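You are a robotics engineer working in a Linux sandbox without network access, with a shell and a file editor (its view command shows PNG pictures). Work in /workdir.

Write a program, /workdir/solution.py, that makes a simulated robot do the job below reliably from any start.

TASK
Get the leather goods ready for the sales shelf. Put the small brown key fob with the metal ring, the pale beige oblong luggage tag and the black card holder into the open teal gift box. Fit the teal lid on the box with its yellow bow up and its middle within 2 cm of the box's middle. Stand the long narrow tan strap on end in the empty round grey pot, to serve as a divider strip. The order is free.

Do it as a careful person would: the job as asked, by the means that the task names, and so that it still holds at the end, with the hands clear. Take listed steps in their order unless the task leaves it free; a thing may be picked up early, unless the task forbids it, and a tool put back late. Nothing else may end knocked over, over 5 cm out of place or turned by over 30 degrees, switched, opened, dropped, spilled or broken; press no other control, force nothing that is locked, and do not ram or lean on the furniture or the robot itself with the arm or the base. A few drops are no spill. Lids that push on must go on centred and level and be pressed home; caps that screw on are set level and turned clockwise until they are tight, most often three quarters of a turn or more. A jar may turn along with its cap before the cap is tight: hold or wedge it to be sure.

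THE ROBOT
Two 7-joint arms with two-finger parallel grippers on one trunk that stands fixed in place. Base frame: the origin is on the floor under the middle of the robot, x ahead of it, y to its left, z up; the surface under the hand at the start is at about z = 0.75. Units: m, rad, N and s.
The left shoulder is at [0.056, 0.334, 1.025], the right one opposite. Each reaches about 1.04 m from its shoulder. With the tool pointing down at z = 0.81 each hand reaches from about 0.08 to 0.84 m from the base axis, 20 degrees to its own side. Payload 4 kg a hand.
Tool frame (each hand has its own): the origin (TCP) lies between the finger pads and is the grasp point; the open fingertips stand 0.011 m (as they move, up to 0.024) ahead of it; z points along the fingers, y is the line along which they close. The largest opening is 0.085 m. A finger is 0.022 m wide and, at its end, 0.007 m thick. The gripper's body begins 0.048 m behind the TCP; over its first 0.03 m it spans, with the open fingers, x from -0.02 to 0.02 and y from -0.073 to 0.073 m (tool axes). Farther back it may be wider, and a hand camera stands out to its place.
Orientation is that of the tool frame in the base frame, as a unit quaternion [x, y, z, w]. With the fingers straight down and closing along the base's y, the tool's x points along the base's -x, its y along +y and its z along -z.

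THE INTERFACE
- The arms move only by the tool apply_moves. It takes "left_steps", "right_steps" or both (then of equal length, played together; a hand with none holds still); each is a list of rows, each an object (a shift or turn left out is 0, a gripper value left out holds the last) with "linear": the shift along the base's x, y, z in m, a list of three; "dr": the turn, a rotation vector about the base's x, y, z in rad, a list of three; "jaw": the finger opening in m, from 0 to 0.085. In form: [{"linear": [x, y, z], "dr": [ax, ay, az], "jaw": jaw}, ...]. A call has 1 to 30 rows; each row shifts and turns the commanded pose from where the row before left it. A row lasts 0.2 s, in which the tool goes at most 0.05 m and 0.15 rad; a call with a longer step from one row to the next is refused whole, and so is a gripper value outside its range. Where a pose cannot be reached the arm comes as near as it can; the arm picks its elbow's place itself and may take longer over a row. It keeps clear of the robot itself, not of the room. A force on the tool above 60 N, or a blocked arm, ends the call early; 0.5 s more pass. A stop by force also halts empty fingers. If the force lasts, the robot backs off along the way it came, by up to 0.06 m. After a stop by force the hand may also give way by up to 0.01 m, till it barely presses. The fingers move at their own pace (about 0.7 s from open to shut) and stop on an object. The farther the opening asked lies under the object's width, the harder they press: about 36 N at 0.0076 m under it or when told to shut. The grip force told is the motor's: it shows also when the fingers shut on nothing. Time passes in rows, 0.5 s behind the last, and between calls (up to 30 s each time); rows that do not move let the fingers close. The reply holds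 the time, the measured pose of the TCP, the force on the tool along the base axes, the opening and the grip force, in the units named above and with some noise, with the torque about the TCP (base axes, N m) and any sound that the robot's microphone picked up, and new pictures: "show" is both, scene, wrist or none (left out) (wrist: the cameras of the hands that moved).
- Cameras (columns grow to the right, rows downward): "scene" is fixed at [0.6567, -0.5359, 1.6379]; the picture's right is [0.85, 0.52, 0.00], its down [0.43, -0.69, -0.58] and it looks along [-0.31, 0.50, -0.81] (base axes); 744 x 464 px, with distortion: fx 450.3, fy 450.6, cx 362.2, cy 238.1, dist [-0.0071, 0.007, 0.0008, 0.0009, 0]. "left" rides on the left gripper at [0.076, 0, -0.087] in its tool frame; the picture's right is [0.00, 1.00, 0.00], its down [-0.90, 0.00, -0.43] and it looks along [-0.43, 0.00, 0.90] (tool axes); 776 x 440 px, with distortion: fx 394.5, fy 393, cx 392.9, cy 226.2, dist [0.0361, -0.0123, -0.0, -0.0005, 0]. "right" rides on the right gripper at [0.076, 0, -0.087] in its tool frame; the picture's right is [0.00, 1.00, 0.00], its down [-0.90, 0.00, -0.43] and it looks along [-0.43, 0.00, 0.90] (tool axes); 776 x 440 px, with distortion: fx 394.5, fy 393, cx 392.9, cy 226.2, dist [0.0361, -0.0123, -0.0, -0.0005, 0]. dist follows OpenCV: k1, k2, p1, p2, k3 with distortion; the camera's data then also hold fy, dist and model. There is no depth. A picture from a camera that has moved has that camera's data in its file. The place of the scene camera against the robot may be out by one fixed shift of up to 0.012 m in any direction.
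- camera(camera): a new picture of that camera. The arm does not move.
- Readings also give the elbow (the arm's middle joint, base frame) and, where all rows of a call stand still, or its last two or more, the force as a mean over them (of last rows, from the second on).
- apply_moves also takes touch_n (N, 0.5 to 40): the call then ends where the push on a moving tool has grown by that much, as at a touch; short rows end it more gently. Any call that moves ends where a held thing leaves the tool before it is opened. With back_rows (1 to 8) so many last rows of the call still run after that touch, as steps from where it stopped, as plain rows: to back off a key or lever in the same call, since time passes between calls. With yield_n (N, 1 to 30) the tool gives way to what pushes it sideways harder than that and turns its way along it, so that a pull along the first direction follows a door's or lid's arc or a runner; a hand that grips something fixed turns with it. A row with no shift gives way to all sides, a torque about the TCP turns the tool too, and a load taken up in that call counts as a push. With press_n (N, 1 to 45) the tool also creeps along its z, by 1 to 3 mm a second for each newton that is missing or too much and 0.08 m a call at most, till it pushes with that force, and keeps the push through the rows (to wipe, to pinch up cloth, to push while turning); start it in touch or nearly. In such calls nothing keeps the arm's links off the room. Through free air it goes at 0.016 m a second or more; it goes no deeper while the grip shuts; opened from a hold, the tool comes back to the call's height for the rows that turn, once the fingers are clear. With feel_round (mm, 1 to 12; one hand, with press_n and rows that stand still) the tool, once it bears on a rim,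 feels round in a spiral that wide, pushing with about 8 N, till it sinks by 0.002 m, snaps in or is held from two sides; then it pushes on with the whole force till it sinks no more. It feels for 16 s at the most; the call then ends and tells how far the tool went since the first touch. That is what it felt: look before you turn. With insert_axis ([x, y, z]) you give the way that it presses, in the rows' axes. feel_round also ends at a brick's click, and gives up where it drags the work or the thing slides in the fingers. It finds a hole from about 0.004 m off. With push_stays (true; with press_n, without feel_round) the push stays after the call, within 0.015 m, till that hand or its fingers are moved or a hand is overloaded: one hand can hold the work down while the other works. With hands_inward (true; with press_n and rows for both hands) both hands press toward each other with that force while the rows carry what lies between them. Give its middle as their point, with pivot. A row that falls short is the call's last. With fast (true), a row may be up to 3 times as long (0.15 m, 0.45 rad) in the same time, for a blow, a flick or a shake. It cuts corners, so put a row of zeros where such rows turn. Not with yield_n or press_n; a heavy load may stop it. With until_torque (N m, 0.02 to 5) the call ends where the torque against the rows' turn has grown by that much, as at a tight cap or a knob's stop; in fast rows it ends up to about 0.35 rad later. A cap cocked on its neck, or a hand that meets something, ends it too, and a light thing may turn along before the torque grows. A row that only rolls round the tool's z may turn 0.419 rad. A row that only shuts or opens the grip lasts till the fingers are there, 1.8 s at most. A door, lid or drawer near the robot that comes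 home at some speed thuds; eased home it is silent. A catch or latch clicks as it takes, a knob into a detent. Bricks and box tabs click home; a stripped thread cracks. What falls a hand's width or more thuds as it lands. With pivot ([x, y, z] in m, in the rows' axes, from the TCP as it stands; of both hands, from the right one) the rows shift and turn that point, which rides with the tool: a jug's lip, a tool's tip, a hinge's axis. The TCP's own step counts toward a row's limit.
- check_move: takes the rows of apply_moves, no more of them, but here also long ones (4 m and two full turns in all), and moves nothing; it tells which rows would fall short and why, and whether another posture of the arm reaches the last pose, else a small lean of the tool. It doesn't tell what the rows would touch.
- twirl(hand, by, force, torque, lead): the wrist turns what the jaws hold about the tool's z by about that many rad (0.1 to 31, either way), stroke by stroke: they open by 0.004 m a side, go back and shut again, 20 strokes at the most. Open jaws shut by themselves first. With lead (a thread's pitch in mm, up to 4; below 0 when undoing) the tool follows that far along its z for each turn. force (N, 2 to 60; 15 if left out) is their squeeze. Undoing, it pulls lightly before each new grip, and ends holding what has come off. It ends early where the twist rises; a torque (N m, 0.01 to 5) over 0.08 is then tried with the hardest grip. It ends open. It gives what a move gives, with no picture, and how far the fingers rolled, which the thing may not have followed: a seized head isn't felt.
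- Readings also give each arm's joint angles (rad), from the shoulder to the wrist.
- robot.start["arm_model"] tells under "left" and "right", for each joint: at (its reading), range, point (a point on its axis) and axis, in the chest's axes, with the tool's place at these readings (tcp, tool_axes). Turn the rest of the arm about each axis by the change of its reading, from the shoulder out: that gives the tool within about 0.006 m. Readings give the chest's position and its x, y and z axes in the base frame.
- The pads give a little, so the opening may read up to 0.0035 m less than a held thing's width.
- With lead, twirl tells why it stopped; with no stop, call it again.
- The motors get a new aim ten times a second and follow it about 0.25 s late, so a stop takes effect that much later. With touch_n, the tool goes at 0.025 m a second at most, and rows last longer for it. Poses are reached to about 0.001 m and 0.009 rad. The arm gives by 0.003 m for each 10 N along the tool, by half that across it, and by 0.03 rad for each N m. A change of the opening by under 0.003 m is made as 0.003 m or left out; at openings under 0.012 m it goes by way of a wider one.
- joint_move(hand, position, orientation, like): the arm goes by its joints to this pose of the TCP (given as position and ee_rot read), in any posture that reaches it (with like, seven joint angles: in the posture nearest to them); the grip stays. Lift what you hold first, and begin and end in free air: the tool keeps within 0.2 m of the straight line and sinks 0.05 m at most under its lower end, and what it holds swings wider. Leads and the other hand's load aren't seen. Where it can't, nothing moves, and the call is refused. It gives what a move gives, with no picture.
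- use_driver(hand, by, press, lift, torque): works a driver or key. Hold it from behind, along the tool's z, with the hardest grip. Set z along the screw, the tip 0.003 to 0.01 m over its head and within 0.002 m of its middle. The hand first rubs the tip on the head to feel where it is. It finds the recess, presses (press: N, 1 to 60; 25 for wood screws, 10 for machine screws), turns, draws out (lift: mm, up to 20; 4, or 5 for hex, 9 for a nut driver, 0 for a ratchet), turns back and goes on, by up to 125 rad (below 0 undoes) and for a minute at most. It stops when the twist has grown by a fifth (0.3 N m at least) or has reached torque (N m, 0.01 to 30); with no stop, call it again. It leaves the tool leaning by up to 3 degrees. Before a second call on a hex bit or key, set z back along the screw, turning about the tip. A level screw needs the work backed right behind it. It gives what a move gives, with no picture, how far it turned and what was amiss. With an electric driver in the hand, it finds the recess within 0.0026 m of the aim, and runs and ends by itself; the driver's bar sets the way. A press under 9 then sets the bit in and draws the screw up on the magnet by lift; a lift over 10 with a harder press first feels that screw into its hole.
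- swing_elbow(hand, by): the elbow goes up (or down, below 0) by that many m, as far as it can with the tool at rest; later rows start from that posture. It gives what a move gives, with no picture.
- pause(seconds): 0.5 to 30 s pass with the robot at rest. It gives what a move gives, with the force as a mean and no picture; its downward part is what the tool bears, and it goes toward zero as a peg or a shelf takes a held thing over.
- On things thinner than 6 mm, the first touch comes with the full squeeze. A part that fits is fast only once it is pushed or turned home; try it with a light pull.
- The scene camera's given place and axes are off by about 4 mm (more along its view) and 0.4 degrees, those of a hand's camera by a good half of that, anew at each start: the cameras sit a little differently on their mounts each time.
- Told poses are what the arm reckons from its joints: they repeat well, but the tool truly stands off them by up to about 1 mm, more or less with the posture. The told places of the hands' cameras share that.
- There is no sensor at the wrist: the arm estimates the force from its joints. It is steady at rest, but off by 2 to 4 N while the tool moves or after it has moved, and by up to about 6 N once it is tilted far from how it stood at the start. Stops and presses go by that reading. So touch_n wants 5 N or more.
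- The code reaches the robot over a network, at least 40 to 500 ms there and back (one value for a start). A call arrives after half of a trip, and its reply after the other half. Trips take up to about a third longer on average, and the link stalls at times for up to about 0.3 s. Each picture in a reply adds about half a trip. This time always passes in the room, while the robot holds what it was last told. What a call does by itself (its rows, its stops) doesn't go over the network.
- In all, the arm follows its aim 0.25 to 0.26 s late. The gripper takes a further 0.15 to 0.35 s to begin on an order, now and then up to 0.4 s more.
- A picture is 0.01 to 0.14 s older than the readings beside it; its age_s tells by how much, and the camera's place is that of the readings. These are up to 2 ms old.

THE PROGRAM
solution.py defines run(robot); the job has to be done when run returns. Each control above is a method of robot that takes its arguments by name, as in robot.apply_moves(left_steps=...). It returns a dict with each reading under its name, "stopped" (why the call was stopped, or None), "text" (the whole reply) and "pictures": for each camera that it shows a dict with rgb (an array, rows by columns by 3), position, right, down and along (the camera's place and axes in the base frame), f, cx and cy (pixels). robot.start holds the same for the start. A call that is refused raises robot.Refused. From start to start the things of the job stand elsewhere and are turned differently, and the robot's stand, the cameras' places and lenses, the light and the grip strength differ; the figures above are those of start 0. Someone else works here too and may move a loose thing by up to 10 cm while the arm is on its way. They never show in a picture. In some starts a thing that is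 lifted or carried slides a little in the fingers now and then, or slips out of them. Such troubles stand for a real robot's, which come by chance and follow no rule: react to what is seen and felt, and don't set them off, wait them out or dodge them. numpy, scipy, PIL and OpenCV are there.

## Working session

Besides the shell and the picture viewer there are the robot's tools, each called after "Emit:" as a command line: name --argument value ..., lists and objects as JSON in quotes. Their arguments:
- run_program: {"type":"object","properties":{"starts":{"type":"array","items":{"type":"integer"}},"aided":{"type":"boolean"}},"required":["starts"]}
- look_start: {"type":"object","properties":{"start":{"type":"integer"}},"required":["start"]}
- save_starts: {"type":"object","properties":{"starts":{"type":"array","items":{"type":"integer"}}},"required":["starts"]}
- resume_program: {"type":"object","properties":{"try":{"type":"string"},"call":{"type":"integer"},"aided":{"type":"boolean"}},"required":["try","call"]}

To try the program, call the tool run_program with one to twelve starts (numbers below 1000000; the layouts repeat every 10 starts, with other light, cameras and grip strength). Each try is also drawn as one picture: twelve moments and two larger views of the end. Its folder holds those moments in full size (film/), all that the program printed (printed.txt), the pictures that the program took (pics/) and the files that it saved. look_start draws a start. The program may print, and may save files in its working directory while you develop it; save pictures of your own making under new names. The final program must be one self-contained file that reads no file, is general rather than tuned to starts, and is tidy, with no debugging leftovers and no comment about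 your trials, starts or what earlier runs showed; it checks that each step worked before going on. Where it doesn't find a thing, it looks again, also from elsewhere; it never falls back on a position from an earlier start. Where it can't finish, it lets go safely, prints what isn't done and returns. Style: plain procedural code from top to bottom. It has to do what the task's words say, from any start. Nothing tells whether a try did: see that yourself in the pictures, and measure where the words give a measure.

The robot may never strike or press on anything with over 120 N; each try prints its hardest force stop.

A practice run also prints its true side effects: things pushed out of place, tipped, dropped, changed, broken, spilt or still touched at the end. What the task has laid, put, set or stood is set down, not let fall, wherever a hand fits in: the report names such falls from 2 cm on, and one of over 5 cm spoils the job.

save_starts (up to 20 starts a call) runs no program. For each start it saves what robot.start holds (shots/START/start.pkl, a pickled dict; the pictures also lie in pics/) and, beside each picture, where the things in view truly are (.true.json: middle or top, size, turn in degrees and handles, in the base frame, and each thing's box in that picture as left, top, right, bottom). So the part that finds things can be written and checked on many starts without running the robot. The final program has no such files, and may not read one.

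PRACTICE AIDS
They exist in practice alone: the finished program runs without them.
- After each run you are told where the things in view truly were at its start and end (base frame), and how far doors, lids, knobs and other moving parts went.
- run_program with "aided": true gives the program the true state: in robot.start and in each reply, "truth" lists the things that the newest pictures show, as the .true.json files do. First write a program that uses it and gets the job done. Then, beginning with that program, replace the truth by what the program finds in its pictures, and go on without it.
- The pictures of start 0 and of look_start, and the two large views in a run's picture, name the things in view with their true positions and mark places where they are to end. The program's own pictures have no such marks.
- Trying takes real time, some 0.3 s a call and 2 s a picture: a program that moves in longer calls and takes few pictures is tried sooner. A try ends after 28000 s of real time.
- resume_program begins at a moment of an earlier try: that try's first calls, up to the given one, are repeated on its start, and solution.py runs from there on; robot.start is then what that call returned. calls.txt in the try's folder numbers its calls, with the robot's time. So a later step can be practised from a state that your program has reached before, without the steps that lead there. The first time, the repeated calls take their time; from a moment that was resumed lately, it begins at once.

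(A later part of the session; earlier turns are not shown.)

```bash
cd /workdir; sed -n 820,1210p dev/sol.py
```

```text
            landing = open_share(job, (places + ring).reshape(-1, 3), skip)
            found.append((len(places) * (1.1 + 3 * (first[2] - start[2]) - landing), path))
    return found


def is_clear(job, hand, path):
    """Whether the hand and its load pass the known things, and go low only where the table is open."""
    points, skip = loaded_points(job, hand), [job['loads'][hand]['name']]
    swept = np.vstack([carry(stance_pose(stance), points) for stance in steps_along(path, 0.02, 0.1)])
    low = swept[swept[:, 2] < TABLE + 0.07]
    return room(job, swept, skip) > 0.01 and (not len(low) or open_share(job, low, skip) > 0.85)


def midway_stance(job, hand):
    """The stance that sets the load down on open table, where both hands have room and a short way to it."""
    start, name, found = job['aim'][hand], job['loads'][hand]['name'], []
    points = carry(stance_pose(start), loaded_points(job, hand))
    for place in lattice(np.arange(0.34, 0.66, 0.02), np.arange(-0.24, 0.25, 0.02), [start[2]]):
        placed = points + place - start[:3]
        spans = [np.hypot(*from_shoulder(either, place)[:2]) for either in SIDE]
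        surroundings = open_share(job, place + patch(0.09, 0.09, 0, 9, 9), [name])
        if max(spans) < REACH - 0.03 and room(job, placed, [name]) > 0.02:
            found.append((max(spans) - 2 * surroundings, np.r_[place, start[3:]]))
    return min(found, key=lambda spot: spot[0], default=(0, start))[1]


def box_entry(job, hand):
    """The stance in which the fingers and their load stand on the box's floor, along its diagonal."""
    name, held = job['loads'][hand]['name'], job['loads'][hand]['held']
    box, width = job['where']['box'], GRIPS[name]['width'] + 0.007
    whole = hand_points(width)
    points = np.vstack([whole[whole[:, 2] > fingertip(width) - 0.095], carry(held, THINGS[name]['body'])])
    diagonal = nearest(yaw_of(box) + np.pi / 4, np.pi / 2, placing_yaw(job, hand, box[:3, 3]))
    found = []
    for yaw in diagonal + np.arange(-0.12, 0.13, 0.02):
        inside = points @ stance_pose(np.r_[0, 0, 0, yaw, 0, 0])[:3, :3].T @ box[:3, :3]
        low, high = inside.min(0), inside.max(0)
        position = carry(box, [-(low[0] + high[0]) / 2, -(low[1] + high[1]) / 2, FLOOR - low[2]])
        found.append(((high - low)[:2].max(), np.r_[position, yaw, 0, 0]))
    return min(found, key=lambda entry: entry[0])[1]


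def pot_entries(job, hand):
    """Endings that bring the held strap up to the pot, turn it upright about its foot and stand it in there,
    leaning a little away from the hand."""
    pot, points, found = job['where']['pot'][:3, 3], loaded_points(job, hand), []
    foot, head = sorted(carry(job['loads'][hand]['held'], [[-0.065, 0, 0.0015], [0.065, 0, 0.0015]]), key=lambda end: end[0])
    level, upright = job['aim'][hand][4], np.pi / 2 - 0.12 - np.arctan2(foot[2] - head[2], head[0] - foot[0])
    for turned in np.arange(1.0, 5.4, 0.3):
        yaw = wrist_yaw(hand, pot, turned)
        for height in (0.035, 0.14):
            ending = []
            for back, z, share in ((0.06, height, 0), (0.06, max(height, 0.06), 0.25), (0.06, max(height, 0.1), 0.5),
                                   (0.035, 0.105, 0.75), (0.007, 0.1, 1), (0.007, FLOOR + 0.001, 1)):
                stance = np.r_[pot - heading(yaw) * back + UP * z, yaw, level + share * (upright - level), 0]
                ending.append(shifted(stance, -stance_pose(stance)[:3, :3] @ foot))
            tool = stance_pose(ending[-1])
            stretch = np.linalg.norm(from_shoulder(hand, carry(tool, -0.31 * UP)))
            if 0.32 < stretch < 0.66 and room(job, carry(tool, points), ['strap', 'pot']) > 0.012:
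                found.append(ending)
    return found


# ---------------------------------------------------------------- taking and putting

def lower(job, hand, stance, beyond):
    """Go straight down to the stance and at most so far beyond it, until the hand feels a touch.
    Returns how far above the stance it stopped; endlessly far if the arm could not hold the line."""
    start = at_height(job['aim'][hand], stance[2] + 0.012)
    if job['aim'][hand][2] <= start[2] or move(job, hand, start, step=0.005, touch=7):
        move(job, hand, at_height(start, stance[2] - beyond), step=0.002, touch=5)
    gap = tool_pose(job, hand)[:3, 3] - stance[:3]
    return gap[2] if np.hypot(*gap[:2]) < 0.006 else np.inf


def make_room(job, hand, name):
    """Slide a flat piece away from what stands too near it, with the shut fingertips pressed on its middle."""
    for _, stance, shift in slides(job, hand, name)[:8]:
        if in_reach(job, hand, [at_height(stance, CLEAR - 0.03), stance, shifted(stance, shift)]):
            if travel(job, hand, at_height(stance, CLEAR - 0.03), 0.0) and lower(job, hand, stance, 0.008) < 0.01:
                pressing = shifted(job['aim'][hand], -0.0025 * UP)
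                move(job, hand, pressing)
                move(job, hand, shifted(pressing, shift), step=0.005)
                job['where'][name] = pose_of(shift) @ job['where'][name]
            rise(job, hand)
            return


def in_fingers(view, name, held):
    """The held thing's pose in the tool frame as the view shows it, or None if it has shifted far."""
    if name == 'lid':
        pose, quality, _ = fit_thing(view, name, view['tool'] @ held, LOOSE, (0.005, 0.003, 0.002))
    else:
        pose, quality, _ = fit_thing(view, name, view['tool'] @ held, LYING, (0.007, 0.004))
    now = np.linalg.inv(view['tool']) @ pose
    change = np.linalg.inv(held) @ now
    steady = np.linalg.norm(change[:3, 3]) < 0.008 and Rotation.from_matrix(change[:3, :3]).magnitude() < 0.1
    return now if quality > 0.45 and steady else None


def take(job, name, target):
    """Grip the thing where it lies. Returns the hand that has it, or None."""
    grip, before, hand = GRIPS[name], job['where'][name], choose_hand(job, name, target)
    rest(job, other(hand))
    rest(job, hand)
    stance = choose_grasp(job, hand, name)
    if look_over(job, hand, name, wrist_yaw(hand, before[:3, 3], 1) if stance is None else stance[3]) is None:
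        search(job, name)
        return None
    pose = job['where'][name]
    if np.linalg.norm(pose[:3, 3] - before[:3, 3]) > 0.03:
        return None
    stance = choose_grasp(job, hand, name)
    if stance is None:
        make_room(job, hand, name)
        return None
    above = at_height(stance, max(CLEAR - 0.03, stance[2] + 0.05))
    if not move(job, hand, above, jaw=grip['open']) or lower(job, hand, stance, 0.006) > 0.009:
        job['blocked'].append(stance)
        rise(job, hand)
        return None

    seen, quality, _ = fit_thing(look(job, hand), name, pose, reaches=(0.005, 0.003))
    if quality < 0.45 or np.linalg.norm(seen[:2, 3] - pose[:2, 3]) > 0.004:
        rise(job, hand)
        return None
    advance = (fingertip(grip['width']) - fingertip(grip['open'])) * np.cos(stance[4])
    move(job, hand, shifted(job['aim'][hand], UP * (advance + (0.001 if grip['z'] else -0.0005))))
    set_jaw(job, hand, 0.0)
    held = np.linalg.inv(tool_pose(job, hand)) @ seen
    held[1, 3] = 0
    job['loads'][hand] = {'name': name, 'from': job['aim'][hand], 'held': held}
    if holds(job, hand, name) and not span(job, hand, target) > REACH > span(job, other(hand), target):
        return hand
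    if holds(job, hand, name):
        hand_over(job, hand)
    put_back(job, hand)
    return None


def bring(job, hand, endings, target=None):
    """Carry the load in one go, by the best route that is clear and in reach, to the last stance but one of an ending.
    Returns that ending's last stance if the hand got there."""
    start = job['aim'][hand]
    choices = [sorted(routes(job, hand, ending, target), key=lambda route: route[0]) for ending in endings]
    for choice in sorted(choices, key=lambda choice: choice[0][0]):
        path = next((path for _, path in choice[:9] if is_clear(job, hand, path[:-1])), None)
        if path is not None and in_reach(job, hand, path):
            lift = shifted(start, 0.007 * UP), shifted(start, 0.02 * UP)
            return path[-1] if move(job, hand, *lift, *path[:-1]) else None
    job['blocked'].append(start)
    return None


def hand_over(job, hand):
    """Carry the load to where the other hand can take it; that is then its place to be put back."""
    stance = midway_stance(job, hand)
    if bring(job, hand, [[shifted(stance, (RIM + 0.02 - TABLE) * UP), stance]]) is not None:
        job['loads'][hand]['from'] = stance


def let_go(job, hand, width):
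    """Open the fingers so far and lift the hand clear. The load is noted as lying under the hand."""
    load = job['loads'].pop(hand)
    pose = tool_pose(job, hand) @ load['held']
    job['where'][load['name']] = flat_pose(np.r_[pose[:2, 3], TABLE], yaw_of(pose))
    set_jaw(job, hand, width)
    rise(job, hand)


def put_back(job, hand):
    """Set down what the hand still has where it was taken from."""
    load = job['loads'][hand]
    for _ in range(3):
        if grips(job, hand) and np.linalg.norm(job['aim'][hand][:2] - load['from'][:2]) > 0.005:
            travel(job, hand, at_height(load['from'], max(CLEAR, job['aim'][hand][2])))
            settle(job, hand)
    if grips(job, hand):
        lower(job, hand, load['from'], 0.004)
    let_go(job, hand, min(0.085, opening(job, hand) + 0.012))


def look_past_load(job, hand, target, stance, least_visible):
    """From the stance, measure how the load lies in the fingers and where the target stands; if the target has gone,
    let the other hand find it. A load that has shifted is put back. True if all is as expected."""
    load = job['loads'][hand]
    if np.linalg.norm(job['aim'][hand] - stance) > 0.003:
        travel(job, hand, stance)
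    view = look(job, hand)
    held = in_fingers(view, load['name'], load['held']) if holds(job, hand, load['name']) else None
    if held is None:
        put_back(job, hand)
        return False
    load['held'], before = held, job['where'][target]
    view = hide(view, carry(view['tool'] @ held, THINGS[load['name']]['body']), 3)
    pose, quality, visible = fit_thing(view, target, before)
    if quality > 0.6 and visible > least_visible:
        job['where'][target] = pose
    elif not notice(job, view, target, 0.4):
        search(job, target, [other(hand)])
        return False
    return np.linalg.norm(job['where'][target][:3, 3] - before[:3, 3]) < 0.01


def home_in(job, hand, stance, step=0.04, touch=None):
    """Go to the stance and make up for what the arm is then off by. True if the hand got there."""
    if not move(job, hand, stance, step=step, touch=touch):
        return False
    settle(job, hand)
    return move(job, hand, stance)


def over_box(job, hand):
    return shifted(box_entry(job, hand), (RIM + 0.02 - TABLE - FLOOR) * UP)


def lay_in_box(job, hand):
    """Set the hand's load down on what is in the box."""
    name = job['loads'][hand]['name']
    for most in (0.012, 0.012, 0.012, 0.025, 0.035):
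        if hand not in job['loads'] or 'box' not in job['where']:
            return
        if look_past_load(job, hand, 'box', over_box(job, hand), 0.25):
            stance = shifted(box_entry(job, hand), 0.01 * UP)
            if home_in(job, hand, over_box(job, hand)) and lower(job, hand, stance, 0.014) < most:
                let_go(job, hand, GRIPS[name]['width'] + 0.007)
            else:
                rise(job, hand)


def nearer_hand(job, name):
    return min(SIDE, key=lambda hand: np.linalg.norm(job['aim'][hand][:2] - job['where'][name][:2, 3]))


def lies_in_box(job, name):
    """Whether the piece's colour shows in the box, seen from above."""
    hand = nearer_hand(job, 'box')
    view = look_over(job, hand, 'box', job['aim'][hand][3])
    if view is None:
        search(job, 'box')
        return False
    mouth = project(view, carry(job['where']['box'], patch(0.057, 0.057, RIM - TABLE, 50, 50)))
    mouth = mouth[mask_at(view['clear'], mouth)]
    light = sample(view['tone'], mouth[None])[0, :, 2]
    shown = mask_at(coloured(view, THINGS[name]['colour']), mouth)
    if THINGS[name]['colour'] == 'black':
        return np.mean(shown & (light < np.median(light) - 0.9)) > 0.09
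    return shown.mean() > 20 * np.prod(THINGS[name]['half'])


def near(job, name, target):
    return all(thing in job['where'] for thing in (name, target)) and np.linalg.norm(
        job['where'][name][:2, 3] - job['where'][target][:2, 3]) < 0.15


def pack(job, name):
    """One attempt to lay a piece into the box. True if it is in there."""
    hand = take(job, name, 'box')
    if hand and bring(job, hand, [[over_box(job, hand), box_entry(job, hand)]], 'box') is not None:
        lay_in_box(job, hand)
    if hand in job['loads']:
        put_back(job, hand)
    return near(job, name, 'box') and lies_in_box(job, name)


def lid_stance(job, hand, z, offset=(0, 0)):
    """The stance that holds the lid level and square over the box, with its lower edge at the height z."""
    box = job['where']['box']
    middle, yaw = np.r_[carry(box, [*offset, 0])[:2], z], placing_yaw(job, hand, box[:3, 3])
    stances = [stance_of(flat_pose(middle, yaw_of(box) + quarter * np.pi / 2) @ np.linalg.inv(job['loads'][hand]['held']), yaw)
               for quarter in range(4)]
    return min(stances, key=lambda stance: abs(stance[3] - yaw))


def lid_lookout(job, hand):
    """The stance from which the camera sees the box's rim under the held lid."""
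    stance = lid_stance(job, hand, RIM + 0.09)
    return drawn_in(hand, shifted(stance, heading(stance[3]) * 0.012))


def fit_lid(job, hand):
    """Lower the held lid over the rim and press it home. Where it catches on the rim, lift it and aim anew."""
    offsets = [(0, 0), (0, 0), (0.001, 0.001), (-0.001, -0.001), (0.001, -0.001), (-0.001, 0.001)]
    for _ in range(9):
        if hand not in job['loads'] or 'box' not in job['where'] or not offsets:
            return
        if not look_past_load(job, hand, 'box', lid_lookout(job, hand), 0.15):
            continue
        stance = lid_stance(job, hand, RIM + 0.004, offsets.pop(0))
        seat = stance[2] - 0.004 - LID_DEPTH
        if move(job, hand, shifted(stance, 0.025 * UP)) and home_in(job, hand, stance, 0.005, 6):
            move(job, hand, at_height(stance, seat - 0.006), step=0.002, touch=5)
        if job['reading']['stopped'] and abs(tool_pose(job, hand)[2, 3] - seat) < 0.005:
            move(job, hand, shifted(job['aim'][hand], -0.004 * UP), step=0.002)
            move(job, hand, shifted(job['aim'][hand], 0.004 * UP), step=0.002)
            let_go(job, hand, GRIPS['lid']['open'])
        else:
            rise(job, hand)


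def lid_is_on(job):
    """Whether the lid sits level on the middle of the box, all the way down."""
    hand = nearer_hand(job, 'box')
    if look_over(job, hand, 'lid', job['aim'][hand][3]) is None:
        return False
    lid = job['where']['lid']
    return abs(lid[2, 3] - RIM + LID_DEPTH) < 0.005 and lid[2, 2] > np.cos(0.06)


def close_box(job):
    """One attempt to fit the lid. True if it sits on the box."""
    hand = take(job, 'lid', 'box')
    if hand:
        job['lid_moved'] = True
        if bring(job, hand, [[lid_lookout(job, hand), lid_stance(job, hand, RIM - LID_DEPTH)]], 'box') is not None:
            fit_lid(job, hand)
    if hand in job['loads']:
        put_back(job, hand)
    return near(job, 'lid', 'box') and lid_is_on(job)


def set_in_pot(job, hand, stance):
    """Lower the upright strap to the stance; let go if it got there and the pot's dark inside shows round its foot."""
    if lower(job, hand, stance, 0) < 0.008:
        bottom = carry(job['where']['pot'], patch(0.018, 0.018, FLOOR, 12, 12))
        if np.mean(light_at(look(job, hand), bottom) < -1.6) > 0.5:
            let_go(job, hand, 0.05)
    rise(job, hand, TABLE + 0.26)


def strap_stands(job):
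    """Whether the strap shows in the pot's dark mouth, seen from above."""
    pot, hand = job['where']['pot'], nearer_hand(job, 'pot')
    mouth = carry(pot, patch(0.02, 0.02, THINGS['pot']['height'], 15, 15))
    for yaw in (wrist_yaw(hand, pot[:3, 3], turned) for turned in (2.4, 1.2)):
        travel(job, hand, drawn_in(hand, np.r_[pot[:2, 3] - heading(yaw)[:2] * 0.05, TABLE + 0.26, yaw, 0, 0]), 0.085)
        view = look(job, hand)
        if mask_at(coloured(view, 'shaded tan'), project(view, mouth)).mean() > 0.08 and np.mean(light_at(view, mouth) < -1.3) > 0.15:
            return True
    return False


def stand_strap(job):
    """One attempt to stand the strap in the pot. True if it stands there."""
    hand = choose_hand(job, 'pot', 'strap')
    if look_over(job, hand, 'pot', wrist_yaw(hand, job['where']['pot'][:3, 3], 1.2)) is None:
        search(job, 'pot')
        return False
    hand = take(job, 'strap', 'pot')
    stance = bring(job, hand, pot_entries(job, hand), 'pot') if hand else None
    if stance is not None:
        set_in_pot(job, hand, stance)
    if hand in job['loads']:
        put_back(job, hand)
    return near(job, 'strap', 'pot') and strap_stands(job)


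def attempt(job, name, target, step):
    """Repeat a step of the job until it has worked, as long as the things that it needs can be found."""
    for _ in range(14):
        if not all(thing in job['where'] or search(job, thing) for thing in (target, name)):
            return
        if step():
            job['done'].append(name)
            return


def run(robot):
    job = {'robot': robot, 'reading': robot.start, 'aim': {}, 'mount': {}, 'mat': {}, 'survey': [], 'surveyed': {},
           'where': {}, 'loads': {}, 'blocked': [], 'done': [], 'lid_moved': False}
    for hand in SIDE:
        job['aim'][hand] = stance_of(tool_pose(job, hand), 0)
    try:
        survey(job)
        for name in GOODS:
            attempt(job, name, 'box', lambda: pack(job, name))
        attempt(job, 'lid', 'box', lambda: close_box(job))
        attempt(job, 'strap', 'pot', lambda: stand_strap(job))
    except robot.Refused as refusal:
        print('The robot refused a move:', refusal)
    for hand in list(job['loads']):
        put_back(job, hand)
    for hand in SIDE:
        rest(job, hand)
    left = [name for name in GOODS + ('lid', 'strap') if name not in job['done']]
    print('Not done: ' + ', '.join(left) if left else 'The goods are in the closed box and the strap stands in the pot.')
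```

```bash
cd /workdir; cat dev/wrap.py; cat dev/build.sh; cat dev/rs.py; cat dev/ev.py; ls runs | tail -30
```

```text
# ================= development logging (not part of the final program)
import pickle as _pk, traceback as _tb
np.set_printoptions(precision=4, suppress=True, linewidth=200)
_L = {'log': open('log.txt', 'w'), 'shots': [], 'T': {}, 'depth': 0, 'job': None, 'n': 0}
_TN = {'key fob': 'leather key fob', 'luggage tag': 'leather luggage tag', 'strap': 'leather strap', 'card holder': 'plain card holder', 'lid': 'box lid', 'box': 'gift box', 'pot': 'brush pot'}
def _say(*a):
    j = _L['job']; print('%5.0f' % (j['reading']['t'] if j else 0), ' ' * _L['depth'], *a, file=_L['log'], flush=True)
def _f(v):
    if isinstance(v, np.ndarray) and v.shape == (4, 4):
        e = Rotation.from_matrix(v[:3, :3]).as_euler('ZYX', degrees=True); return 'P(%.4f %.4f %.4f|%.1f %.1f %.1f)' % (*v[:3, 3], *e)
    if isinstance(v, np.ndarray): return '[' + ' '.join('%.4g' % x for x in np.round(v.ravel()[:8], 4)) + ']'
    if isinstance(v, dict) or callable(v): return ''
    if isinstance(v, (tuple, list)): return '(' + ' '.join(_f(x) for x in v[:4]) + ')'
    if isinstance(v, (float, np.floating)): return '%.4g' % v
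    return str(v)
def _why():
    r = _L['job']['reading']; s = r['stopped']
    if s and 'force on the tool changed' in s: return 'touch'
    return 'STOP ' + s[:160] if s else 'SHORT ' + ' '.join(' '.join(l for l in r['text'].split('\n') if not l.startswith(('t:', 'left_', 'right_', 'chest'))).split())[:260] + str(r['left_joint angles']) + str(r['right_joint angles'])
def _wrap(name, pre=False, when=lambda r: True):
    f = globals()[name]
    def g(*a, **k):
        if a and isinstance(a[0], dict) and 'robot' in a[0]: _L['job'] = a[0]
        if pre: _say('>', name, *[_f(x) for x in a if name != 'bring']); _L['depth'] += 1
        try: r = f(*a, **k)
        finally: _L['depth'] -= pre
        if when(r): _say('<' if pre else '=', name, *([] if pre else [_f(x) for x in (a[:2] + a[-1:] if name == 'move' else a)]), '->', _f(r), *([_why(), _f(_L['job']['aim'][a[1]])] if name == 'move' else []))
        return r
    globals()[name] = g
_snapshot = snapshot
def snapshot(job, hand):
    aim = job['aim'][hand]; settle(job, hand); r = job['robot'].camera(camera=hand); pic = r['pictures'][hand]
    T = {n: t for n, m in _TN.items() for t in r.get('truth') or [] if t['name'] == m and 'centre' in t}
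    p = dict(pic); p['png'] = cv2.imencode('.png', p.pop('rgb'))[1]
    _L['shots'].append({'pic': p, 'hand': hand, 'tool': tool_pose(job, hand), 'w': opening(job, hand), 'T': T, 'where': dict(job['where']), 'load': dict(job['loads'].get(hand, {}))})
    ch = {n: t for n, t in T.items() if n not in _L['T'] or np.abs(np.subtract(t['centre'], _L['T'][n]['centre'])).max() > .0015 or abs(t['yaw'] - _L['T'][n]['yaw']) > 1.5 or t['tilt'] != _L['T'][n]['tilt']}
    _L['T'].update(ch)
    _say('shot', len(_L['shots']) - 1, hand, _f(job['aim'][hand]), 'off', _f(np.round((job['aim'][hand] - aim)[:3] * 1000, 1)), 'w', opening(job, hand), 'J', _f(np.round(job['reading'][hand + '_joint angles'], 1)), *['TRUE %s %s y%d t%d' % (n, t['centre'], t['yaw'], t['tilt']) for n, t in ch.items()])
    return pic, tool_pose(job, hand), opening(job, hand)
_fit = fit_thing
def fit_thing(view, name, pose, *a, **k):
    r = _fit(view, name, pose, *a, **k)
    if not _L.get('quiet'): _say('fit', name, _f(r))
    return r
_best = best_sighting
def best_sighting(*a, **k):
    _L['quiet'] = True; r = _best(*a, **k); _L['quiet'] = False
    if r[0] is not None and len(_L['shots']) > 10 or len(_L['shots']) == 10 and r[1] > 2: _say('sight', a[1], _f(r))
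    return r
for _n in ('search', 'make_room', 'put_back', 'pack', 'close_box', 'stand_strap', 'bring', 'hand_over', 'set_in_pot'): _wrap(_n, True)
for _n in ('lower', 'in_fingers', 'choose_grasp', 'lid_is_on', 'strap_stands', 'lies_in_box', 'take'): _wrap(_n)
_wrap('move', when=lambda r: not r and _why() != 'touch'); _wrap('in_reach', when=lambda r: not r); _wrap('holds', when=lambda r: not r)
_mv = move
def move(job, hand, *path, **k):
    if len(path) > 2: _say('path', hand, len(steps_along([job['aim'][hand], *path])), 'rows', *[_f(np.round(p[:5], 2)) for p in path[2:6]], '..', _f(np.round(path[-1][:5], 2)))
    r = _mv(job, hand, *path, **k)
    if len(path) > 2: _say('off', _f(np.round((tool_pose(job, hand)[:3, 3] - path[-1][:3]) * 1000, 1)))
    return r
_run = run
def run(robot):
    try: _run(robot)
    except Exception: _say(_tb.format_exc()); raise
    finally:
        j = _L['job']; _pk.dump({'shots': _L['shots'], 'mount': j['mount'], 'mat': j['mat'], 'where': j['where']}, open('shots.pkl', 'wb'))
#!/bin/sh
cd /workdir && cat dev/sol.py dev/wrap.py > solution.py && python -c "import ast;ast.parse(open('solution.py').read())"
import sys, pickle, importlib, numpy as np, cv2
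sys.path.insert(0,'/workdir/dev')
import sol
from sol import *
np.set_printoptions(precision=4, suppress=True, linewidth=200)
class Run:
    def __init__(s, name):
        s.d = pickle.load(open(f'/workdir/runs/{name}/shots.pkl','rb')); s.shots = s.d['shots']
    def rgb(s, i): return cv2.imdecode(s.shots[i]['pic']['png'], 1)
    def view(s, i):
        sh = s.shots[i]; p = dict(sh['pic']); p['rgb'] = s.rgb(i)
        return sol.make_view(p, sh['tool'], sh['w'], s.d['mount'][sh['hand']], s.d['mat'][sh['hand']])
def sv(name, im): cv2.imwrite(f'/workdir/view/{name}.png', np.ascontiguousarray(im[..., ::-1]))
def tile(ims, cols=2, scale=1):
    ims = [cv2.resize(i, None, fx=scale, fy=scale, interpolation=cv2.INTER_AREA) if scale != 1 else i for i in ims]
    while len(ims) % cols: ims.append(np.zeros_like(ims[0]))
    return np.vstack([np.hstack(ims[i:i+cols]) for i in range(0, len(ims), cols)])
def label(im, t):
    im = im.copy(); cv2.putText(im, str(t), (6, 22), 0, 0.7, (255, 0, 0), 2); return im
def draw(im, view, pts, col=(255,0,255), r=1):
    for p in sol.project(view, pts): cv2.circle(im, (int(round(p[0]*16)), int(round(p[1]*16))), r*16, col, -1, cv2.LINE_AA, 4)
    return im
if __name__ == '__main__':
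    r = Run(sys.argv[1]); ids = [int(a) for a in sys.argv[2:]]
    sv('s', tile([label(r.rgb(i), i) for i in ids], 2 if len(ids) < 7 else 3, 1 if len(ids) < 7 else 0.66))
def edges(im,v,name,pose,reach):
    e,t,a,pm,vis,f=find_edges(v,THINGS[name],pose,reach)
    draw(im,v,carry(pose,e),(255,0,255),1)
    for p in t[f]: cv2.circle(im,(int(p[0]),int(p[1])),1,(255,255,0),-1)
    return im
def shot_before(run,pat):
    import re
    last=None; out=[]
    for l in open(f'/workdir/runs/{run}/log.txt'):
        m=re.search(r' shot (\d+)',l)
        if m: last=int(m.group(1))
        elif re.search(pat,l): out.append((last,l.strip()))
    return out
import sys,re,glob
run=sys.argv[1]
for d in sorted(glob.glob(f'/workdir/runs/{run}_start*'),key=lambda d:int(d.split('start')[-1])):
    out=[]; cur=''; tk=0
    for l in open(d+'/log.txt'):
        t=l[:5].strip(); b=l[5:].strip()
        if b.startswith('> pack'): cur=b.split()[-1]
        elif b.startswith('> close'): cur='lid'
        elif b.startswith('> stand'): cur='strap'
        elif b.startswith('= take'):
            tk=int(t); out.append(f'{t}:{cur}' + ('+' if 'None' not in b else '?'))
        elif 'left the tool' in b: out.append(f'{t}:LOST[{b.split("[")[-1].split()[2]}]')
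        elif 'STOP' in b: out.append(f'{t}:STOP({b.split("hand): ")[-1][:30]})')
        elif 'SHORT' in b: out.append(f'{t}:short')
        elif b.startswith('> put_back'): out.append(f'{t}:back')
        elif b.startswith('> search'): out.append(f'{t}:search-{b.split()[-1]}')
        elif b.startswith('> make_room'): out.append(f'{t}:slide')
        elif b.startswith('= in_fingers') and b.endswith('None'): out.append(f'{t}:shifted')
        elif b.startswith('> hand_over'): out.append('relay')
        elif b.startswith('< bring') and b.endswith('None') and 'LOST' not in out[-1]: out.append('noroute')
        elif re.match('= (lies|lid_is|strap_st)',b): out.append('OK' if 'True' in b else 'no')
        elif 'Traceback' in b: out.append('CRASH')
    print(d.split('start')[-1],' '.join(out)[:int(sys.argv[2]) if len(sys.argv)>2 else 700])
010_start6
011_start2
012_start2
012_start5
013_start0
013_start1
013_start2
013_start3
013_start4
013_start5
013_start6
013_start7
013_start8
013_start9
014_start0
014_start3
014_start4
014_start7
014_start8
015_start9
016_start0
016_start1
016_start2
016_start3
016_start4
016_start5
016_start6
016_start7
016_start8
016_start9
```

```bash
cd /workdir; python dev/ev.py 016 900; cat dev/t7.py; cat dev/drops.py; nproc
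```

```text
0 76:holder+ 79:LOST[0.8818] 79:back no 98:holder? 129:holder+ OK 180:tag+ 184:LOST[0.8844] 184:back OK 216:fob+ OK 264:lid+ OK 302:slide 321:strap? 349:strap? 362:strap? 392:strap+ 394:LOST[0.8088] 394:back 414:strap? 444:strap+ OK
1 46:slide 62:holder? 85:holder+ no 116:slide 116:holder? OK 126:slide 144:tag? 166:tag+ 170:LOST[0.884] 170:back no 185:search-tag 238:tag? 246:search-tag 300:tag? 307:search-tag 358:tag? 364:search-tag 417:tag? 424:search-tag 477:tag? 484:search-tag 536:tag? 543:search-tag 595:tag? 603:search-tag 657:tag? 665:search-tag 719:tag? 726:search-tag 780:tag? 787:search-tag 840:tag? 848:search-tag 902:tag? 923:fob+ 925:LOST[0.8901] 925:back 939:fob? 965:fob+ OK 1007:lid? 1028:lid? 1049:lid? 1070:lid? 1092:lid? 1113:lid? 1134:lid? 1153:lid? 1173:lid? 1193:lid? 1213:lid? 1234:lid? 1256:lid? 1276:lid? 1300:strap+ OK
2 83:holder+ no 117:slide 117:holder? OK 149:tag+ OK 203:fob+ 208:shifted 208:back 257:fob+ 263:shifted 263:back 313:fob+ OK 368:lid+ 386:short 387:short 389:short 406:short 407:short 425:short 476:short 477:back 523:lid+ 540:short 557:short 558:short 574:short 575:short 577:short 594:short 595:short 611:short 613:short 617:search-(left) 651:back 696:lid+ OK 755:strap+ no 790:search-pot 848:search-pot
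3 76:holder+ OK 127:tag+ OK 181:fob+ 186:shifted 186:back 233:fob+ 239:shifted 239:back 286:fob+ OK 337:lid+ OK 399:strap+ noroute 399:back 442:strap+ noroute 442:back 490:strap+ noroute 490:back 544:strap+ noroute 544:back 576:slide 595:strap? 628:strap+ noroute 628:back 671:strap+ noroute 671:back 717:strap+ noroute 717:back 772:strap+ noroute 772:back 804:slide 823:strap? 857:strap+ noroute 857:back 916:strap+ noroute 916:back 945:slide 965:strap? 1000:strap+ noroute 1000:back
4 63:holder? 69:holder? 90:holder+ OK 136:tag+ 138:LOST[0.8836] 138:back 169:tag+ OK 215:fob+ OK 262:lid+ 267:shifted 267:back 303:lid+ 340:shifted 340:back 381:lid+ 386:search-(left) 444:shifted 444:back 483:lid? 505:lid? 526:lid? 547:lid? 569:lid+ OK 625:strap+ OK
5 59:holder+ OK 85:slide 101:tag? 122:tag+ OK 161:fob? 185:fob+ 189:LOST[0.8903] 189:back no 202:search-fob 219:fob? no 246:fob? no 270:fob? no 294:fob? no 318:fob? no 340:fob? no 364:fob? no 389:fob? no 413:fob? no 435:fob? no 459:fob? no 483:fob? no 505:lid+ 510:search-(left) 526:search-(left) 542:search-(left) 558:search-(left) 575:search-(left) 624:search-(left) 631:back 677:lid+ 743:back 777:lid+ 845:back 879:lid+ 884:search-(left) 931:shifted 931:back 968:lid+ 973:search-(left) 1011:search-(left) 1025:LOST[1.034] 1026:back no 1052:lid+ 1069:search-(right) OK 1115:slide 1115:strap? 1129:slide 1129:strap? 1144:slide 1144:strap? 1158:slide 1158:strap? 1172:slide 1172:strap? 1186:slide 1186:strap? 1202:slide 1202:strap? 1216:slide 1216:strap? 1234:slide 1234:strap? 1248:slide 1248:strap? 1263:slide 1263:strap? 1278:slide 1278:strap? 1294:slide 1294:strap? 1310:slide 1310:strap?
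6 55:short 59:holder+ OK 103:tag+ OK 154:fob+ OK 196:lid+ 200:shifted 200:back 240:lid+ 244:shifted 244:back 283:lid+ 287:shifted 287:back 326:lid+ 331:search-(left) 361:search-(left) 377:search-(left) 394:search-(left) 410:search-(left) 440:search-(left) 456:search-(left) 465:back 516:lid+ 520:shifted 520:back 559:lid+ 563:shifted 563:back 602:lid+ 618:search-(left) 647:search-(left) 662:search-(left) 677:search-(left) 693:search-(left) 708:search-(left) 723:search-(left) 731:back 779:lid+ 796:search-(left) 812:search-(left) 827:search-(left) 844:search-(left) 861:search-(left) 878:search-(left) 897:search-(left) 913:search-(left) 921:back 970:lid+ 975:shifted 975:back 1014:lid+ 1020:shifted 1020:back 1045:search-lid 1051:lid? 1071:lid? 1079:search-lid 1086:lid? 1108:lid? 1134:strap+ noroute 1134:back 1174:strap+ noroute 1174:back 1208:strap+ noroute 1208:back 1226:slide 1242:strap? 1273:
7 69:holder+ 78:LOST[0.8713] 82:back no 99:slide 99:holder? OK 127:tag+ 131:LOST[0.8841] 131:back 142:tag? 168:tag+ 171:LOST[0.8846] 171:back no 184:tag? no 194:slide 214:tag? 241:tag+ 244:LOST[0.8831] 244:back 250:search-box no 299:search-box 353:search-box 408:search-box 488:strap+ no 516:search-pot 566:search-pot
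8 62:holder+ 66:shifted 66:back 68:LOST[0.96] 81:search-holder 134:holder? 134:search-holder 213:tag+ OK 259:fob+ OK 303:lid+ OK 380:strap+ OK
9 64:holder+ OK relay 114:back 125:tag? 151:tag+ OK 199:fob+ 203:shifted 203:back 248:fob+ OK 295:lid+ OK 347:strap+ no 377:search-pot 425:search-pot
from rs import *
import glob,os
HELD=np.array([0.02,0.02,0.01,1e-5,0.1,0.3])
rows=[]
for d in sorted(glob.glob('../runs/01[36]_start*')):
    n=os.path.basename(d); r=Run(n); prev=None; cnt=0
    for i,sh in enumerate(r.shots):
        L=sh['load']
        first=L.get('name')=='lid' and prev!='lid'; prev=L.get('name')
        if not first or 'lid' not in sh['T'] or 'box' not in sh['where']: continue
        cnt+=1
        if cnt>3: continue
        v=r.view(i); T=sh['T']; box=T.get('box') or next(s['T']['box'] for s in r.shots[i::-1] if 'box' in s['T'])
        pose,q,vis=fit_thing(v,'lid',v['tool']@L['held'],HELD,(.005,.003,.002))
        h=np.linalg.inv(v['tool'])@pose; e=Rotation.from_matrix(h[:3,:3]).as_euler('ZYX',degrees=True)
        vv=hide(v,carry(pose,THINGS['lid']['body']),3); b,qb,vb=fit_thing(vv,'box',sh['where']['box'])
        R=v['tool'][:3,:3]; el=(carry(pose,[0,0,.026])-T['lid']['centre'])@R*1000; eb=(b[:3,3]-np.r_[box['centre'][:2],.75])@R*1000; e0=(sh['where']['box'][:3,3]-np.r_[box['centre'][:2],.75])@R*1000
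        dy=lambda p,t:(np.degrees(yaw_of(p))-t['yaw']+45)%90-45
        print(n[1:3],n[-1],i,sh['hand'][0],'yaw%.1f'%stance_of(v['tool'],0)[3],'t%d'%T['lid']['tilt'],'q%.2f'%q,'held',(h[:3,3]*1000).round(1),e.round(1),'| lid err',el.round(1),'%.1f'%dy(pose,T['lid']),'| box q%.2f'%qb,eb[:2].round(1),'%.1f'%dy(b,box),'prior',e0[:2].round(1),'| rel',(el-eb)[:2].round(1))
import sys,re,glob,numpy as np
for run in sys.argv[1:]:
  for d in sorted(glob.glob(f'/workdir/runs/{run}_start*')):
    L=open(d+'/log.txt').read().split('\n'); name=None
    for i,l in enumerate(L):
        m=re.search(r'fit (card holder|luggage tag|key fob|strap|lid) ',l)
        if m: name=m[1]
        if 'left the tool' in l:
            at=np.array(l.split('[')[-1].strip(']').split(),float)
            for k in L[i:i+25]:
                m=re.search(r'TRUE %s \[([^\]]*)\] y(-?\d+) t(\d+)'%name,k)
                if m:
                    p=np.array(m[1].split(','),float); c=at[:2]+(.048*np.array([np.cos(at[3]),np.sin(at[3])])*np.cos(at[4]+.26) if name=='strap' else 0)
                    print(run,d[-1],l[:5],'%-12s'%name,'h %.2f tilt %.1f'%(at[2]-.77,at[4]),'-> moved %3.0f mm'%(1000*np.linalg.norm(p[:2]-c)),p,'t',m[3],'shot',re.search(r'shot (\d+)',k)[1]); break
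            else: print(run,d[-1],l[:5],name,at[:3],'not seen')
2
```

View /workdir/start0/pics/000_scene.png

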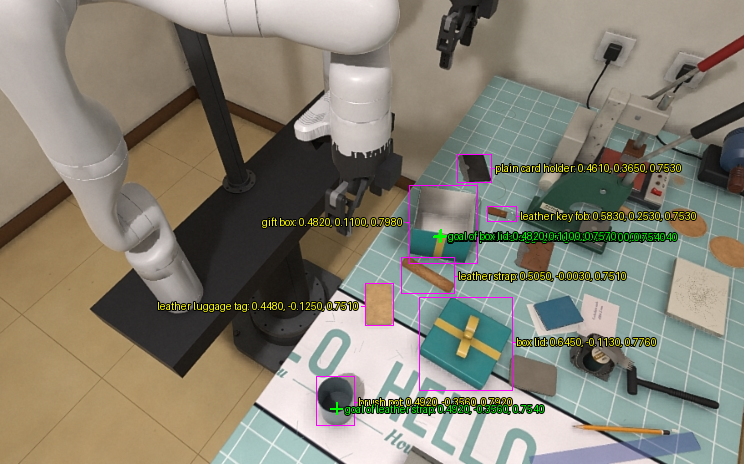

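```bash
cd /workdir/dev; python drops.py 013 014 015 016; python t7.py | cut -c1-200
```

```text
013 0    73 card holder  h 0.19 tilt -0.0 -> moved  38 mm [0.468 0.095 0.756] t 177 shot 12
013 0   110 luggage tag  h 0.19 tilt -0.0 -> moved 101 mm [ 0.514 -0.043  0.753] t 178 shot 16
013 0   176 luggage tag  h 0.09 tilt -0.0 -> moved  10 mm [ 0.508 -0.061  0.753] t 178 shot 22
013 0   238 luggage tag  h 0.11 tilt 0.0 -> moved   8 mm [0.491 0.107 0.762] t 177 shot 26
013 0   451 strap        h 0.26 tilt 1.1 -> moved 191 mm [ 0.681 -0.347  0.763] t 166 shot 45
013 1   176 luggage tag  h 0.05 tilt -0.0 -> moved  14 mm [0.512 0.067 0.761] t 3 shot 19
013 1   298 strap        h 0.22 tilt -0.2 -> moved  34 mm [ 0.421 -0.135  0.751] t 0 shot 31
013 1   342 strap        h 0.26 tilt 1.1 -> moved 293 mm [ 0.258 -0.111  0.029] t 25 shot 38
013 2  1091 strap        h 0.26 tilt 0.9 -> moved 224 mm [ 0.444 -0.1    0.751] t 180 shot 100
013 3   351 strap        h 0.26 tilt 0.8 -> moved 203 mm [ 0.833 -0.084  0.751] t 0 shot 33
013 4    59 card holder  h 0.19 tilt 0.0 -> moved  10 mm [0.359 0.181 0.753] t 0 shot 12
013 4    86 card holder  h 0.14 tilt 0.0 -> moved   9 mm [ 0.403 -0.033  0.757] t 0 shot 15
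013 4   130 luggage tag  h 0.19 tilt 0.0 -> moved  35 mm [ 0.439 -0.03   0.774] t 29 shot 19
013 4   375 strap        h 0.03 tilt -0.3 -> moved  16 mm [ 0.323 -0.146  0.751] t 0 shot 48
013 5   257 strap        h 0.23 tilt -0.0 -> moved  46 mm [ 0.466 -0.127  0.751] t 0 shot 29
013 5   338 strap        h 0.23 tilt 1.1 -> moved 144 mm [ 0.662 -0.306  0.76 ] t 7 shot 41
013 6   275 strap        h 0.21 tilt 1.1 -> moved 204 mm [ 0.834 -0.061  0.758] t 158 shot 32
013 7   281 strap        h 0.19 tilt -0.3 -> moved  93 mm [ 0.409 -0.155  0.751] t 0 shot 29
013 7   331 strap        h 0.26 tilt 0.9 -> moved 233 mm [ 0.467 -0.113  0.751] t 180 shot 35
013 7   367 strap        h 0.17 tilt -0.3 -> moved  34 mm [ 0.476 -0.138  0.751] t 0 shot 41
013 7   404 strap        h 0.17 tilt 1.1 -> moved  17 mm [ 0.443 -0.308  0.815] t 67 shot 45
013 8   121 luggage tag  h 0.19 tilt -0.0 -> moved  37 mm [ 0.452 -0.233  0.751] t 0 shot 16
013 8   151 luggage tag  h 0.19 tilt 0.0 -> moved   3 mm [ 0.448 -0.231  0.751] t 0 shot 20
013 8   181 luggage tag  h 0.13 tilt -0.0 -> moved   2 mm [0.328 0.049 0.761] t 3 shot 23
013 8   541 strap        h 0.15 tilt -0.3 -> moved 225 mm [0.2   0.033 0.047] t 0 shot 58
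013 9   380 strap        h 0.26 tilt 0.9 -> moved 180 mm [ 0.749 -0.362  0.765] t 179 shot 41
014 0   168 luggage tag  h 0.15 tilt -0.0 -> moved   3 mm [ 0.448 -0.125  0.751] t 0 shot 18
014 0   199 strap        h 0.09 tilt -0.0 -> moved  16 mm [ 0.475 -0.053  0.751] t 0 shot 21
014 0   286 luggage tag  h 0.07 tilt 0.0 -> moved   0 mm [ 0.449 -0.125  0.842] t 0 shot 29
014 0   374 strap [ 0.5291 -0.0682  0.807 ] not seen
014 0   528 luggage tag  h 0.02 tilt -0.0 -> moved   4 mm [ 0.453 -0.121  0.751] t 0 shot 45
014 0   562 luggage tag  h 0.15 tilt 0.0 -> moved   2 mm [ 0.454 -0.123  0.751] t 0 shot 48
014 0   604 strap        h 0.15 tilt -0.0 -> moved  79 mm [0.455 0.025 0.751] t 180 shot 52
014 0   661 luggage tag  h 0.06 tilt 0.0 -> moved   1 mm [ 0.454 -0.122  0.751] t 0 shot 57
014 4    75 strap        h 0.15 tilt -0.3 -> moved  80 mm [ 0.279 -0.092  0.751] t 0 shot 13
014 4   446 luggage tag  h 0.09 tilt -0.0 -> moved   2 mm [ 0.535 -0.142  0.751] t 0 shot 44
014 4   554 luggage tag  h 0.02 tilt -0.0 -> moved   2 mm [ 0.537 -0.14   0.751] t 0 shot 55
014 7   120 luggage tag  h 0.02 tilt -0.0 -> moved   1 mm [ 0.576 -0.401  0.842] t 0 shot 18
014 7   153 luggage tag  h 0.10 tilt -0.0 -> moved   4 mm [ 0.58  -0.402  0.751] t 0 shot 19
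014 7   254 luggage tag  h 0.09 tilt 0.0 -> moved  14 mm [ 0.587 -0.389  0.751] t 0 shot 27
014 7   345 strap        h 0.09 tilt -0.3 -> moved  12 mm [ 0.438 -0.059  0.751] t 0 shot 35
014 7   395 luggage tag  h 0.09 tilt 0.0 -> moved   2 mm [ 0.588 -0.388  0.751] t 0 shot 40
014 7   483 luggage tag  h 0.15 tilt -0.0 -> moved   4 mm [ 0.591 -0.392  0.756] t 5 shot 47
014 7   512 strap        h 0.09 tilt -0.3 -> moved  13 mm [ 0.439 -0.038  0.751] t 0 shot 50
014 8    69 strap        h 0.09 tilt -0.3 -> moved  13 mm [ 0.341 -0.155  0.751] t 0 shot 12
014 8   156 luggage tag  h 0.15 tilt -0.0 -> moved   1 mm [ 0.483 -0.307  0.751] t 0 shot 19
014 8   274 luggage tag [ 0.4829 -0.3064  0.9189] not seen
014 8   448 luggage tag  h 0.15 tilt -0.0 -> moved   3 mm [ 0.486 -0.306  0.751] t 0 shot 44
014 8   495 strap        h 0.15 tilt 0.0 -> moved   2 mm [ 0.375 -0.197  0.751] t 0 shot 48
014 8   590 strap        h 0.09 tilt -0.3 -> moved   9 mm [ 0.382 -0.195  0.751] t 0 shot 56
016 0    79 card holder  h 0.11 tilt -0.0 -> moved  51 mm [0.437 0.305 0.753] t 0 shot 12
016 0   184 luggage tag  h 0.11 tilt -0.0 -> moved  12 mm [0.486 0.123 0.76 ] t 0 shot 20
016 0   394 strap        h 0.04 tilt -0.3 -> moved  70 mm [ 0.452 -0.105  0.751] t 0 shot 39
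016 1   170 luggage tag  h 0.11 tilt 0.0 -> moved  47 mm [ 0.496 -0.065  0.781] t 0 shot 20
016 1   925 key fob      h 0.12 tilt -0.0 -> moved  30 mm [0.475 0.251 0.753] t 0 shot 155
016 4   138 luggage tag  h 0.11 tilt 0.0 -> moved 160 mm [ 0.405 -0.031  0.867] t 0 shot 21
016 5   189 key fob      h 0.12 tilt 0.0 -> moved  74 mm [0.537 0.215 0.753] t 0 shot 22
016 5  1025 lid          h 0.26 tilt -0.0 -> moved  50 mm [ 0.436 -0.095  0.776] t 0 shot 111
016 7    78 card holder  h 0.10 tilt 0.0 -> moved   7 mm [0.586 0.104 0.757] t 0 shot 13
016 7   131 luggage tag  h 0.11 tilt 0.0 -> moved  59 mm [ 0.544 -0.116  0.751] t 0 shot 19
016 7   171 luggage tag  h 0.11 tilt 0.0 -> moved  40 mm [0.573 0.004 0.751] t 0 shot 22
016 7   244 luggage tag  h 0.11 tilt -0.0 -> moved  40 mm [0.572 0.04  0.848] t 0 shot 28
016 8    68 card holder  h 0.19 tilt 0.0 -> moved  13 mm [0.331 0.039 0.756] t 177 shot 13
13 0 37 r yaw-1.1 t8 q0.99 held [-6.5 -0.5 58.7] [   7.    -8.2 -179.8] | lid err [-1.3  0.6 -0.9] 0.4 | box q0.83 [-0.7 -0.3] 0.5 prior [-0.1  1.5] | rel [-0.6  0.9]
13 0 40 r yaw-1.1 t0 q0.65 held [-0.8 -0.1 53.9] [   7.1   -0.  -179.9] | lid err [-1.2 -0.1 -1.1] 0.5 | box q1.00 [-0.8 -0.1] 0.5 prior [-0.1  1.5] | rel [-0.4  0. ]
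13 1 27 r yaw0.2 t0 q1.00 held [ 0.5 -0.  52. ] [  7.2  -0.  179.8] | lid err [-1.2 -0.4 -1.8] -0.3 | box q0.75 [-1.3 -0. ] 0.1 prior [-0.5  1.1] | rel [ 0.1 -0.4]
13 2 24 r yaw0.1 t0 q1.00 held [-0.3  0.6 52.6] [-172.3    0.1 -179.8] | lid err [-0.2  0.3 -0.2] -0.2 | box q0.80 [-0.5  0.8] -0.1 prior [0.2 1.9] | rel [ 0.3 -0.4]
13 3 26 l yaw0.2 t0 q1.00 held [-0.3 -0.7 53.5] [-172.8    0.1 -180. ] | lid err [-1.1 -0.3  0.5] 0.4 | box q0.89 [-0.9 -0.3] 0.0 prior [-0.1 -0.9] | rel [-0.2 -0. ]
13 4 27 r yaw-1.2 t0 q0.92 held [ 0.5  0.3 54.5] [-173.3    0.7 -179.7] | lid err [-0.6  0.5 -0.3] 0.0 | box q1.00 [-0.7  1.1] 0.8 prior [0.1 0.8] | rel [ 0.1 -0.5]
13 4 33 r yaw-1.3 t2 q0.98 held [-0.5  0.1 60.6] [-173.7    0.2 -177.8] | lid err [-0.5  0.1  0.6] 0.5 | box q0.86 [-0.8  0.9] 0.8 prior [-0.6  1.6] | rel [ 0.3 -0.8]
13 4 39 r yaw-1.3 t3 q0.99 held [-1.9 -0.6 64.5] [-173.3    2.6 -178. ] | lid err [-0.6 -0.1  0.3] 0.5 | box q0.78 [-0.5  0.8] 0.7 prior [-0.5  1.1] | rel [-0.1 -0.8]
13 5 25 r yaw0.2 t1 q0.99 held [-0.5 -0.7 61.4] [-173.5   -0.5  179.7] | lid err [-1.2  0.1 -0.6] 0.5 | box q0.88 [-0.6  0.3] 0.1 prior [-0.2 -1. ] | rel [-0.6 -0.1]
13 6 24 r yaw0.1 t0 q1.00 held [-0.  -0.4 52.9] [-173.1    0.2 -179.9] | lid err [ 0.8 -0.5 -0.9] 0.2 | box q0.86 [0.7 0.2] 0.4 prior [ 1.1 -0.9] | rel [ 0.1 -0.7]
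13 7 25 r yaw0.2 t0 q1.00 held [ 0.3 -0.3 53. ] [   7.8    0.  -179.9] | lid err [ 0.   0.  -0.8] -0.1 | box q0.67 [0.1 0.2] -0.0 prior [-0.3  1.3] | rel [-0.1 -0.2]
13 8 31 l yaw0.4 t0 q1.00 held [ 0.2  0.9 57.4] [  6.2  -0.  179.6] | lid err [-1.4  0.6 -0.5] -0.2 | box q0.83 [-0.7  0.1] -0.4 prior [-0.4  0. ] | rel [-0.6  0.5]
13 9 27 l yaw0.1 t0 q1.00 held [-1.2 -0.5 53.8] [  8.   -0.5 179.7] | lid err [-0.  -0.7  0.1] 0.2 | box q0.90 [-0.1 -0. ] -0.2 prior [ 0.2 -0.4] | rel [ 0.1 -0.7]
16 0 27 r yaw-1.1 t0 q0.63 held [-1.4  0.1 53.4] [  7.3  -0.4 179.9] | lid err [-0.2 -0.  -0.8] 0.1 | box q0.78 [-0.3  0.3] 0.6 prior [-0.2  1.5] | rel [ 0.1 -0.3]
16 2 32 r yaw-3.0 t0 q0.91 held [-0.1 -0.  51.8] [   7.    -0.5 -179.8] | lid err [ 0.4  0.3 -1.1] -0.1 | box q0.75 [1.  0.2] -0.0 prior [-0.1 -0.8] | rel [-0.6  0.1]
16 2 40 r yaw-3.0 t0 q0.87 held [-0.6  0.5 51.9] [  8.1  -0.5 179.9] | lid err [ 0.4  0.6 -1.5] -0.3 | box q0.75 [ 1.  -0.1] 0.2 prior [ 1.8 -0.4] | rel [-0.6  0.7]
16 2 47 r yaw-3.0 t4 q0.94 held [-0.8  0.8 51.1] [   7.8   -0.4 -175.6] | lid err [-0.   2.6 -1.7] -0.3 | box q0.90 [ 1.1 -0.8] -0.3 prior [-2.2 -3.1] | rel [-1.1  3.4]
16 3 30 l yaw0.1 t0 q1.00 held [-0.1 -1.  53.6] [-172.8    0.4  179.8] | lid err [-0.5 -0.8 -0.1] 0.3 | box q0.71 [-0.9 -0.5] 0.1 prior [-0.9 -0.1] | rel [ 0.4 -0.3]
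16 4 29 r yaw-2.8 t13 q0.33 held [-3.3 -1.8 68.7] [  7.3  12.3 179.9] | lid err [-11.   -1.9   4.4] 1.3 | box q0.00 [1.3 0.2] -0.3 prior [1.3 0.2] | rel [-12.3  -2.1]
16 4 32 r yaw-2.8 t0 q0.78 held [-0.4  0.7 54. ] [  7.1  -0.3 179.9] | lid err [-0.3  0.8  0.5] 0.3 | box q0.63 [0.8 1.1] -0.1 prior [1.3 0.2] | rel [-1.1 -0.4]
16 4 38 r yaw-2.8 t0 q0.79 held [-1.1  0.6 54.9] [   7.3   -0.3 -179.9] | lid err [-0.6  0.8  1.1] 0.7 | box q0.00 [14.1 -7. ] 1.1 prior [14.1 -7. ] | rel [-14.7   7.8]
16 5 64 r yaw-3.0 t0 q0.99 held [-1.   0.7 53.1] [  7.2  -0.3 179.7] | lid err [-0.1 -0.4 -0.8] 0.7 | box q0.51 [-0.1 -0.2] -0.0 prior [-0.4  2. ] | rel [-0.1 -0.2]
16 5 66 r yaw-3.0 t5 q0.95 held [-0.6 -0.3 59.2] [  6.1   0.4 174.7] | lid err [-0.7 -3.4 -1. ] 0.3 | box q0.56 [ 0. -0.] 0.0 prior [-1.   0.5] | rel [-0.7 -3.4]
16 5 68 r yaw-3.0 t5 q0.97 held [-1.1 -0.5 63. ] [  6.4  -0.3 174.6] | lid err [-0.6 -3.  -0.1] 0.1 | box q0.56 [-0.1 -0.1] -0.0 prior [-0.9  0.7] | rel [-0.5 -2.9]
16 6 24 r yaw-3.0 t0 q0.91 held [-0.5  0.3 52.9] [  7.2  -0.7 179.7] | lid err [-0.6 -0.3 -1.1] -0.3 | box q0.69 [-0.5 -0.6] 0.2 prior [-0.2  0.4] | rel [-0.1  0.3]
16 6 27 r yaw-3.0 t0 q0.94 held [-0.8  0.  52.7] [  7.3  -0.6 179.8] | lid err [-0.6  0.3 -0.8] -0.1 | box q0.37 [-0.2 -0.7] 0.1 prior [-0.2  0.4] | rel [-0.4  1. ]
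16 6 30 r yaw-3.0 t0 q0.96 held [ 0.2  0.4 52.7] [  6.7  -0.7 179.4] | lid err [-0.2  0.2 -1. ] 0.0 | box q0.83 [-0.3 -0.4] 0.2 prior [-0.2  0.4] | rel [0.1 0.7]
16 8 44 r yaw-1.1 t0 q0.80 held [ 0.1  0.2 58.3] [  7.6  -0.3 179.6] | lid err [ 0.5 -0.1 -1.1] -0.4 | box q0.87 [ 0.4 -0.7] -0.3 prior [0.2 0.6] | rel [0.1 0.6]
16 9 29 l yaw0.1 t0 q1.00 held [-0.3 -0.4 53. ] [  7.8  -0.3 179.9] | lid err [-0.9 -0.7 -0.4] -0.7 | box q0.92 [-0.8  0. ] -0.2 prior [-0.8 -0.3] | rel [-0.1 -0.7]
```

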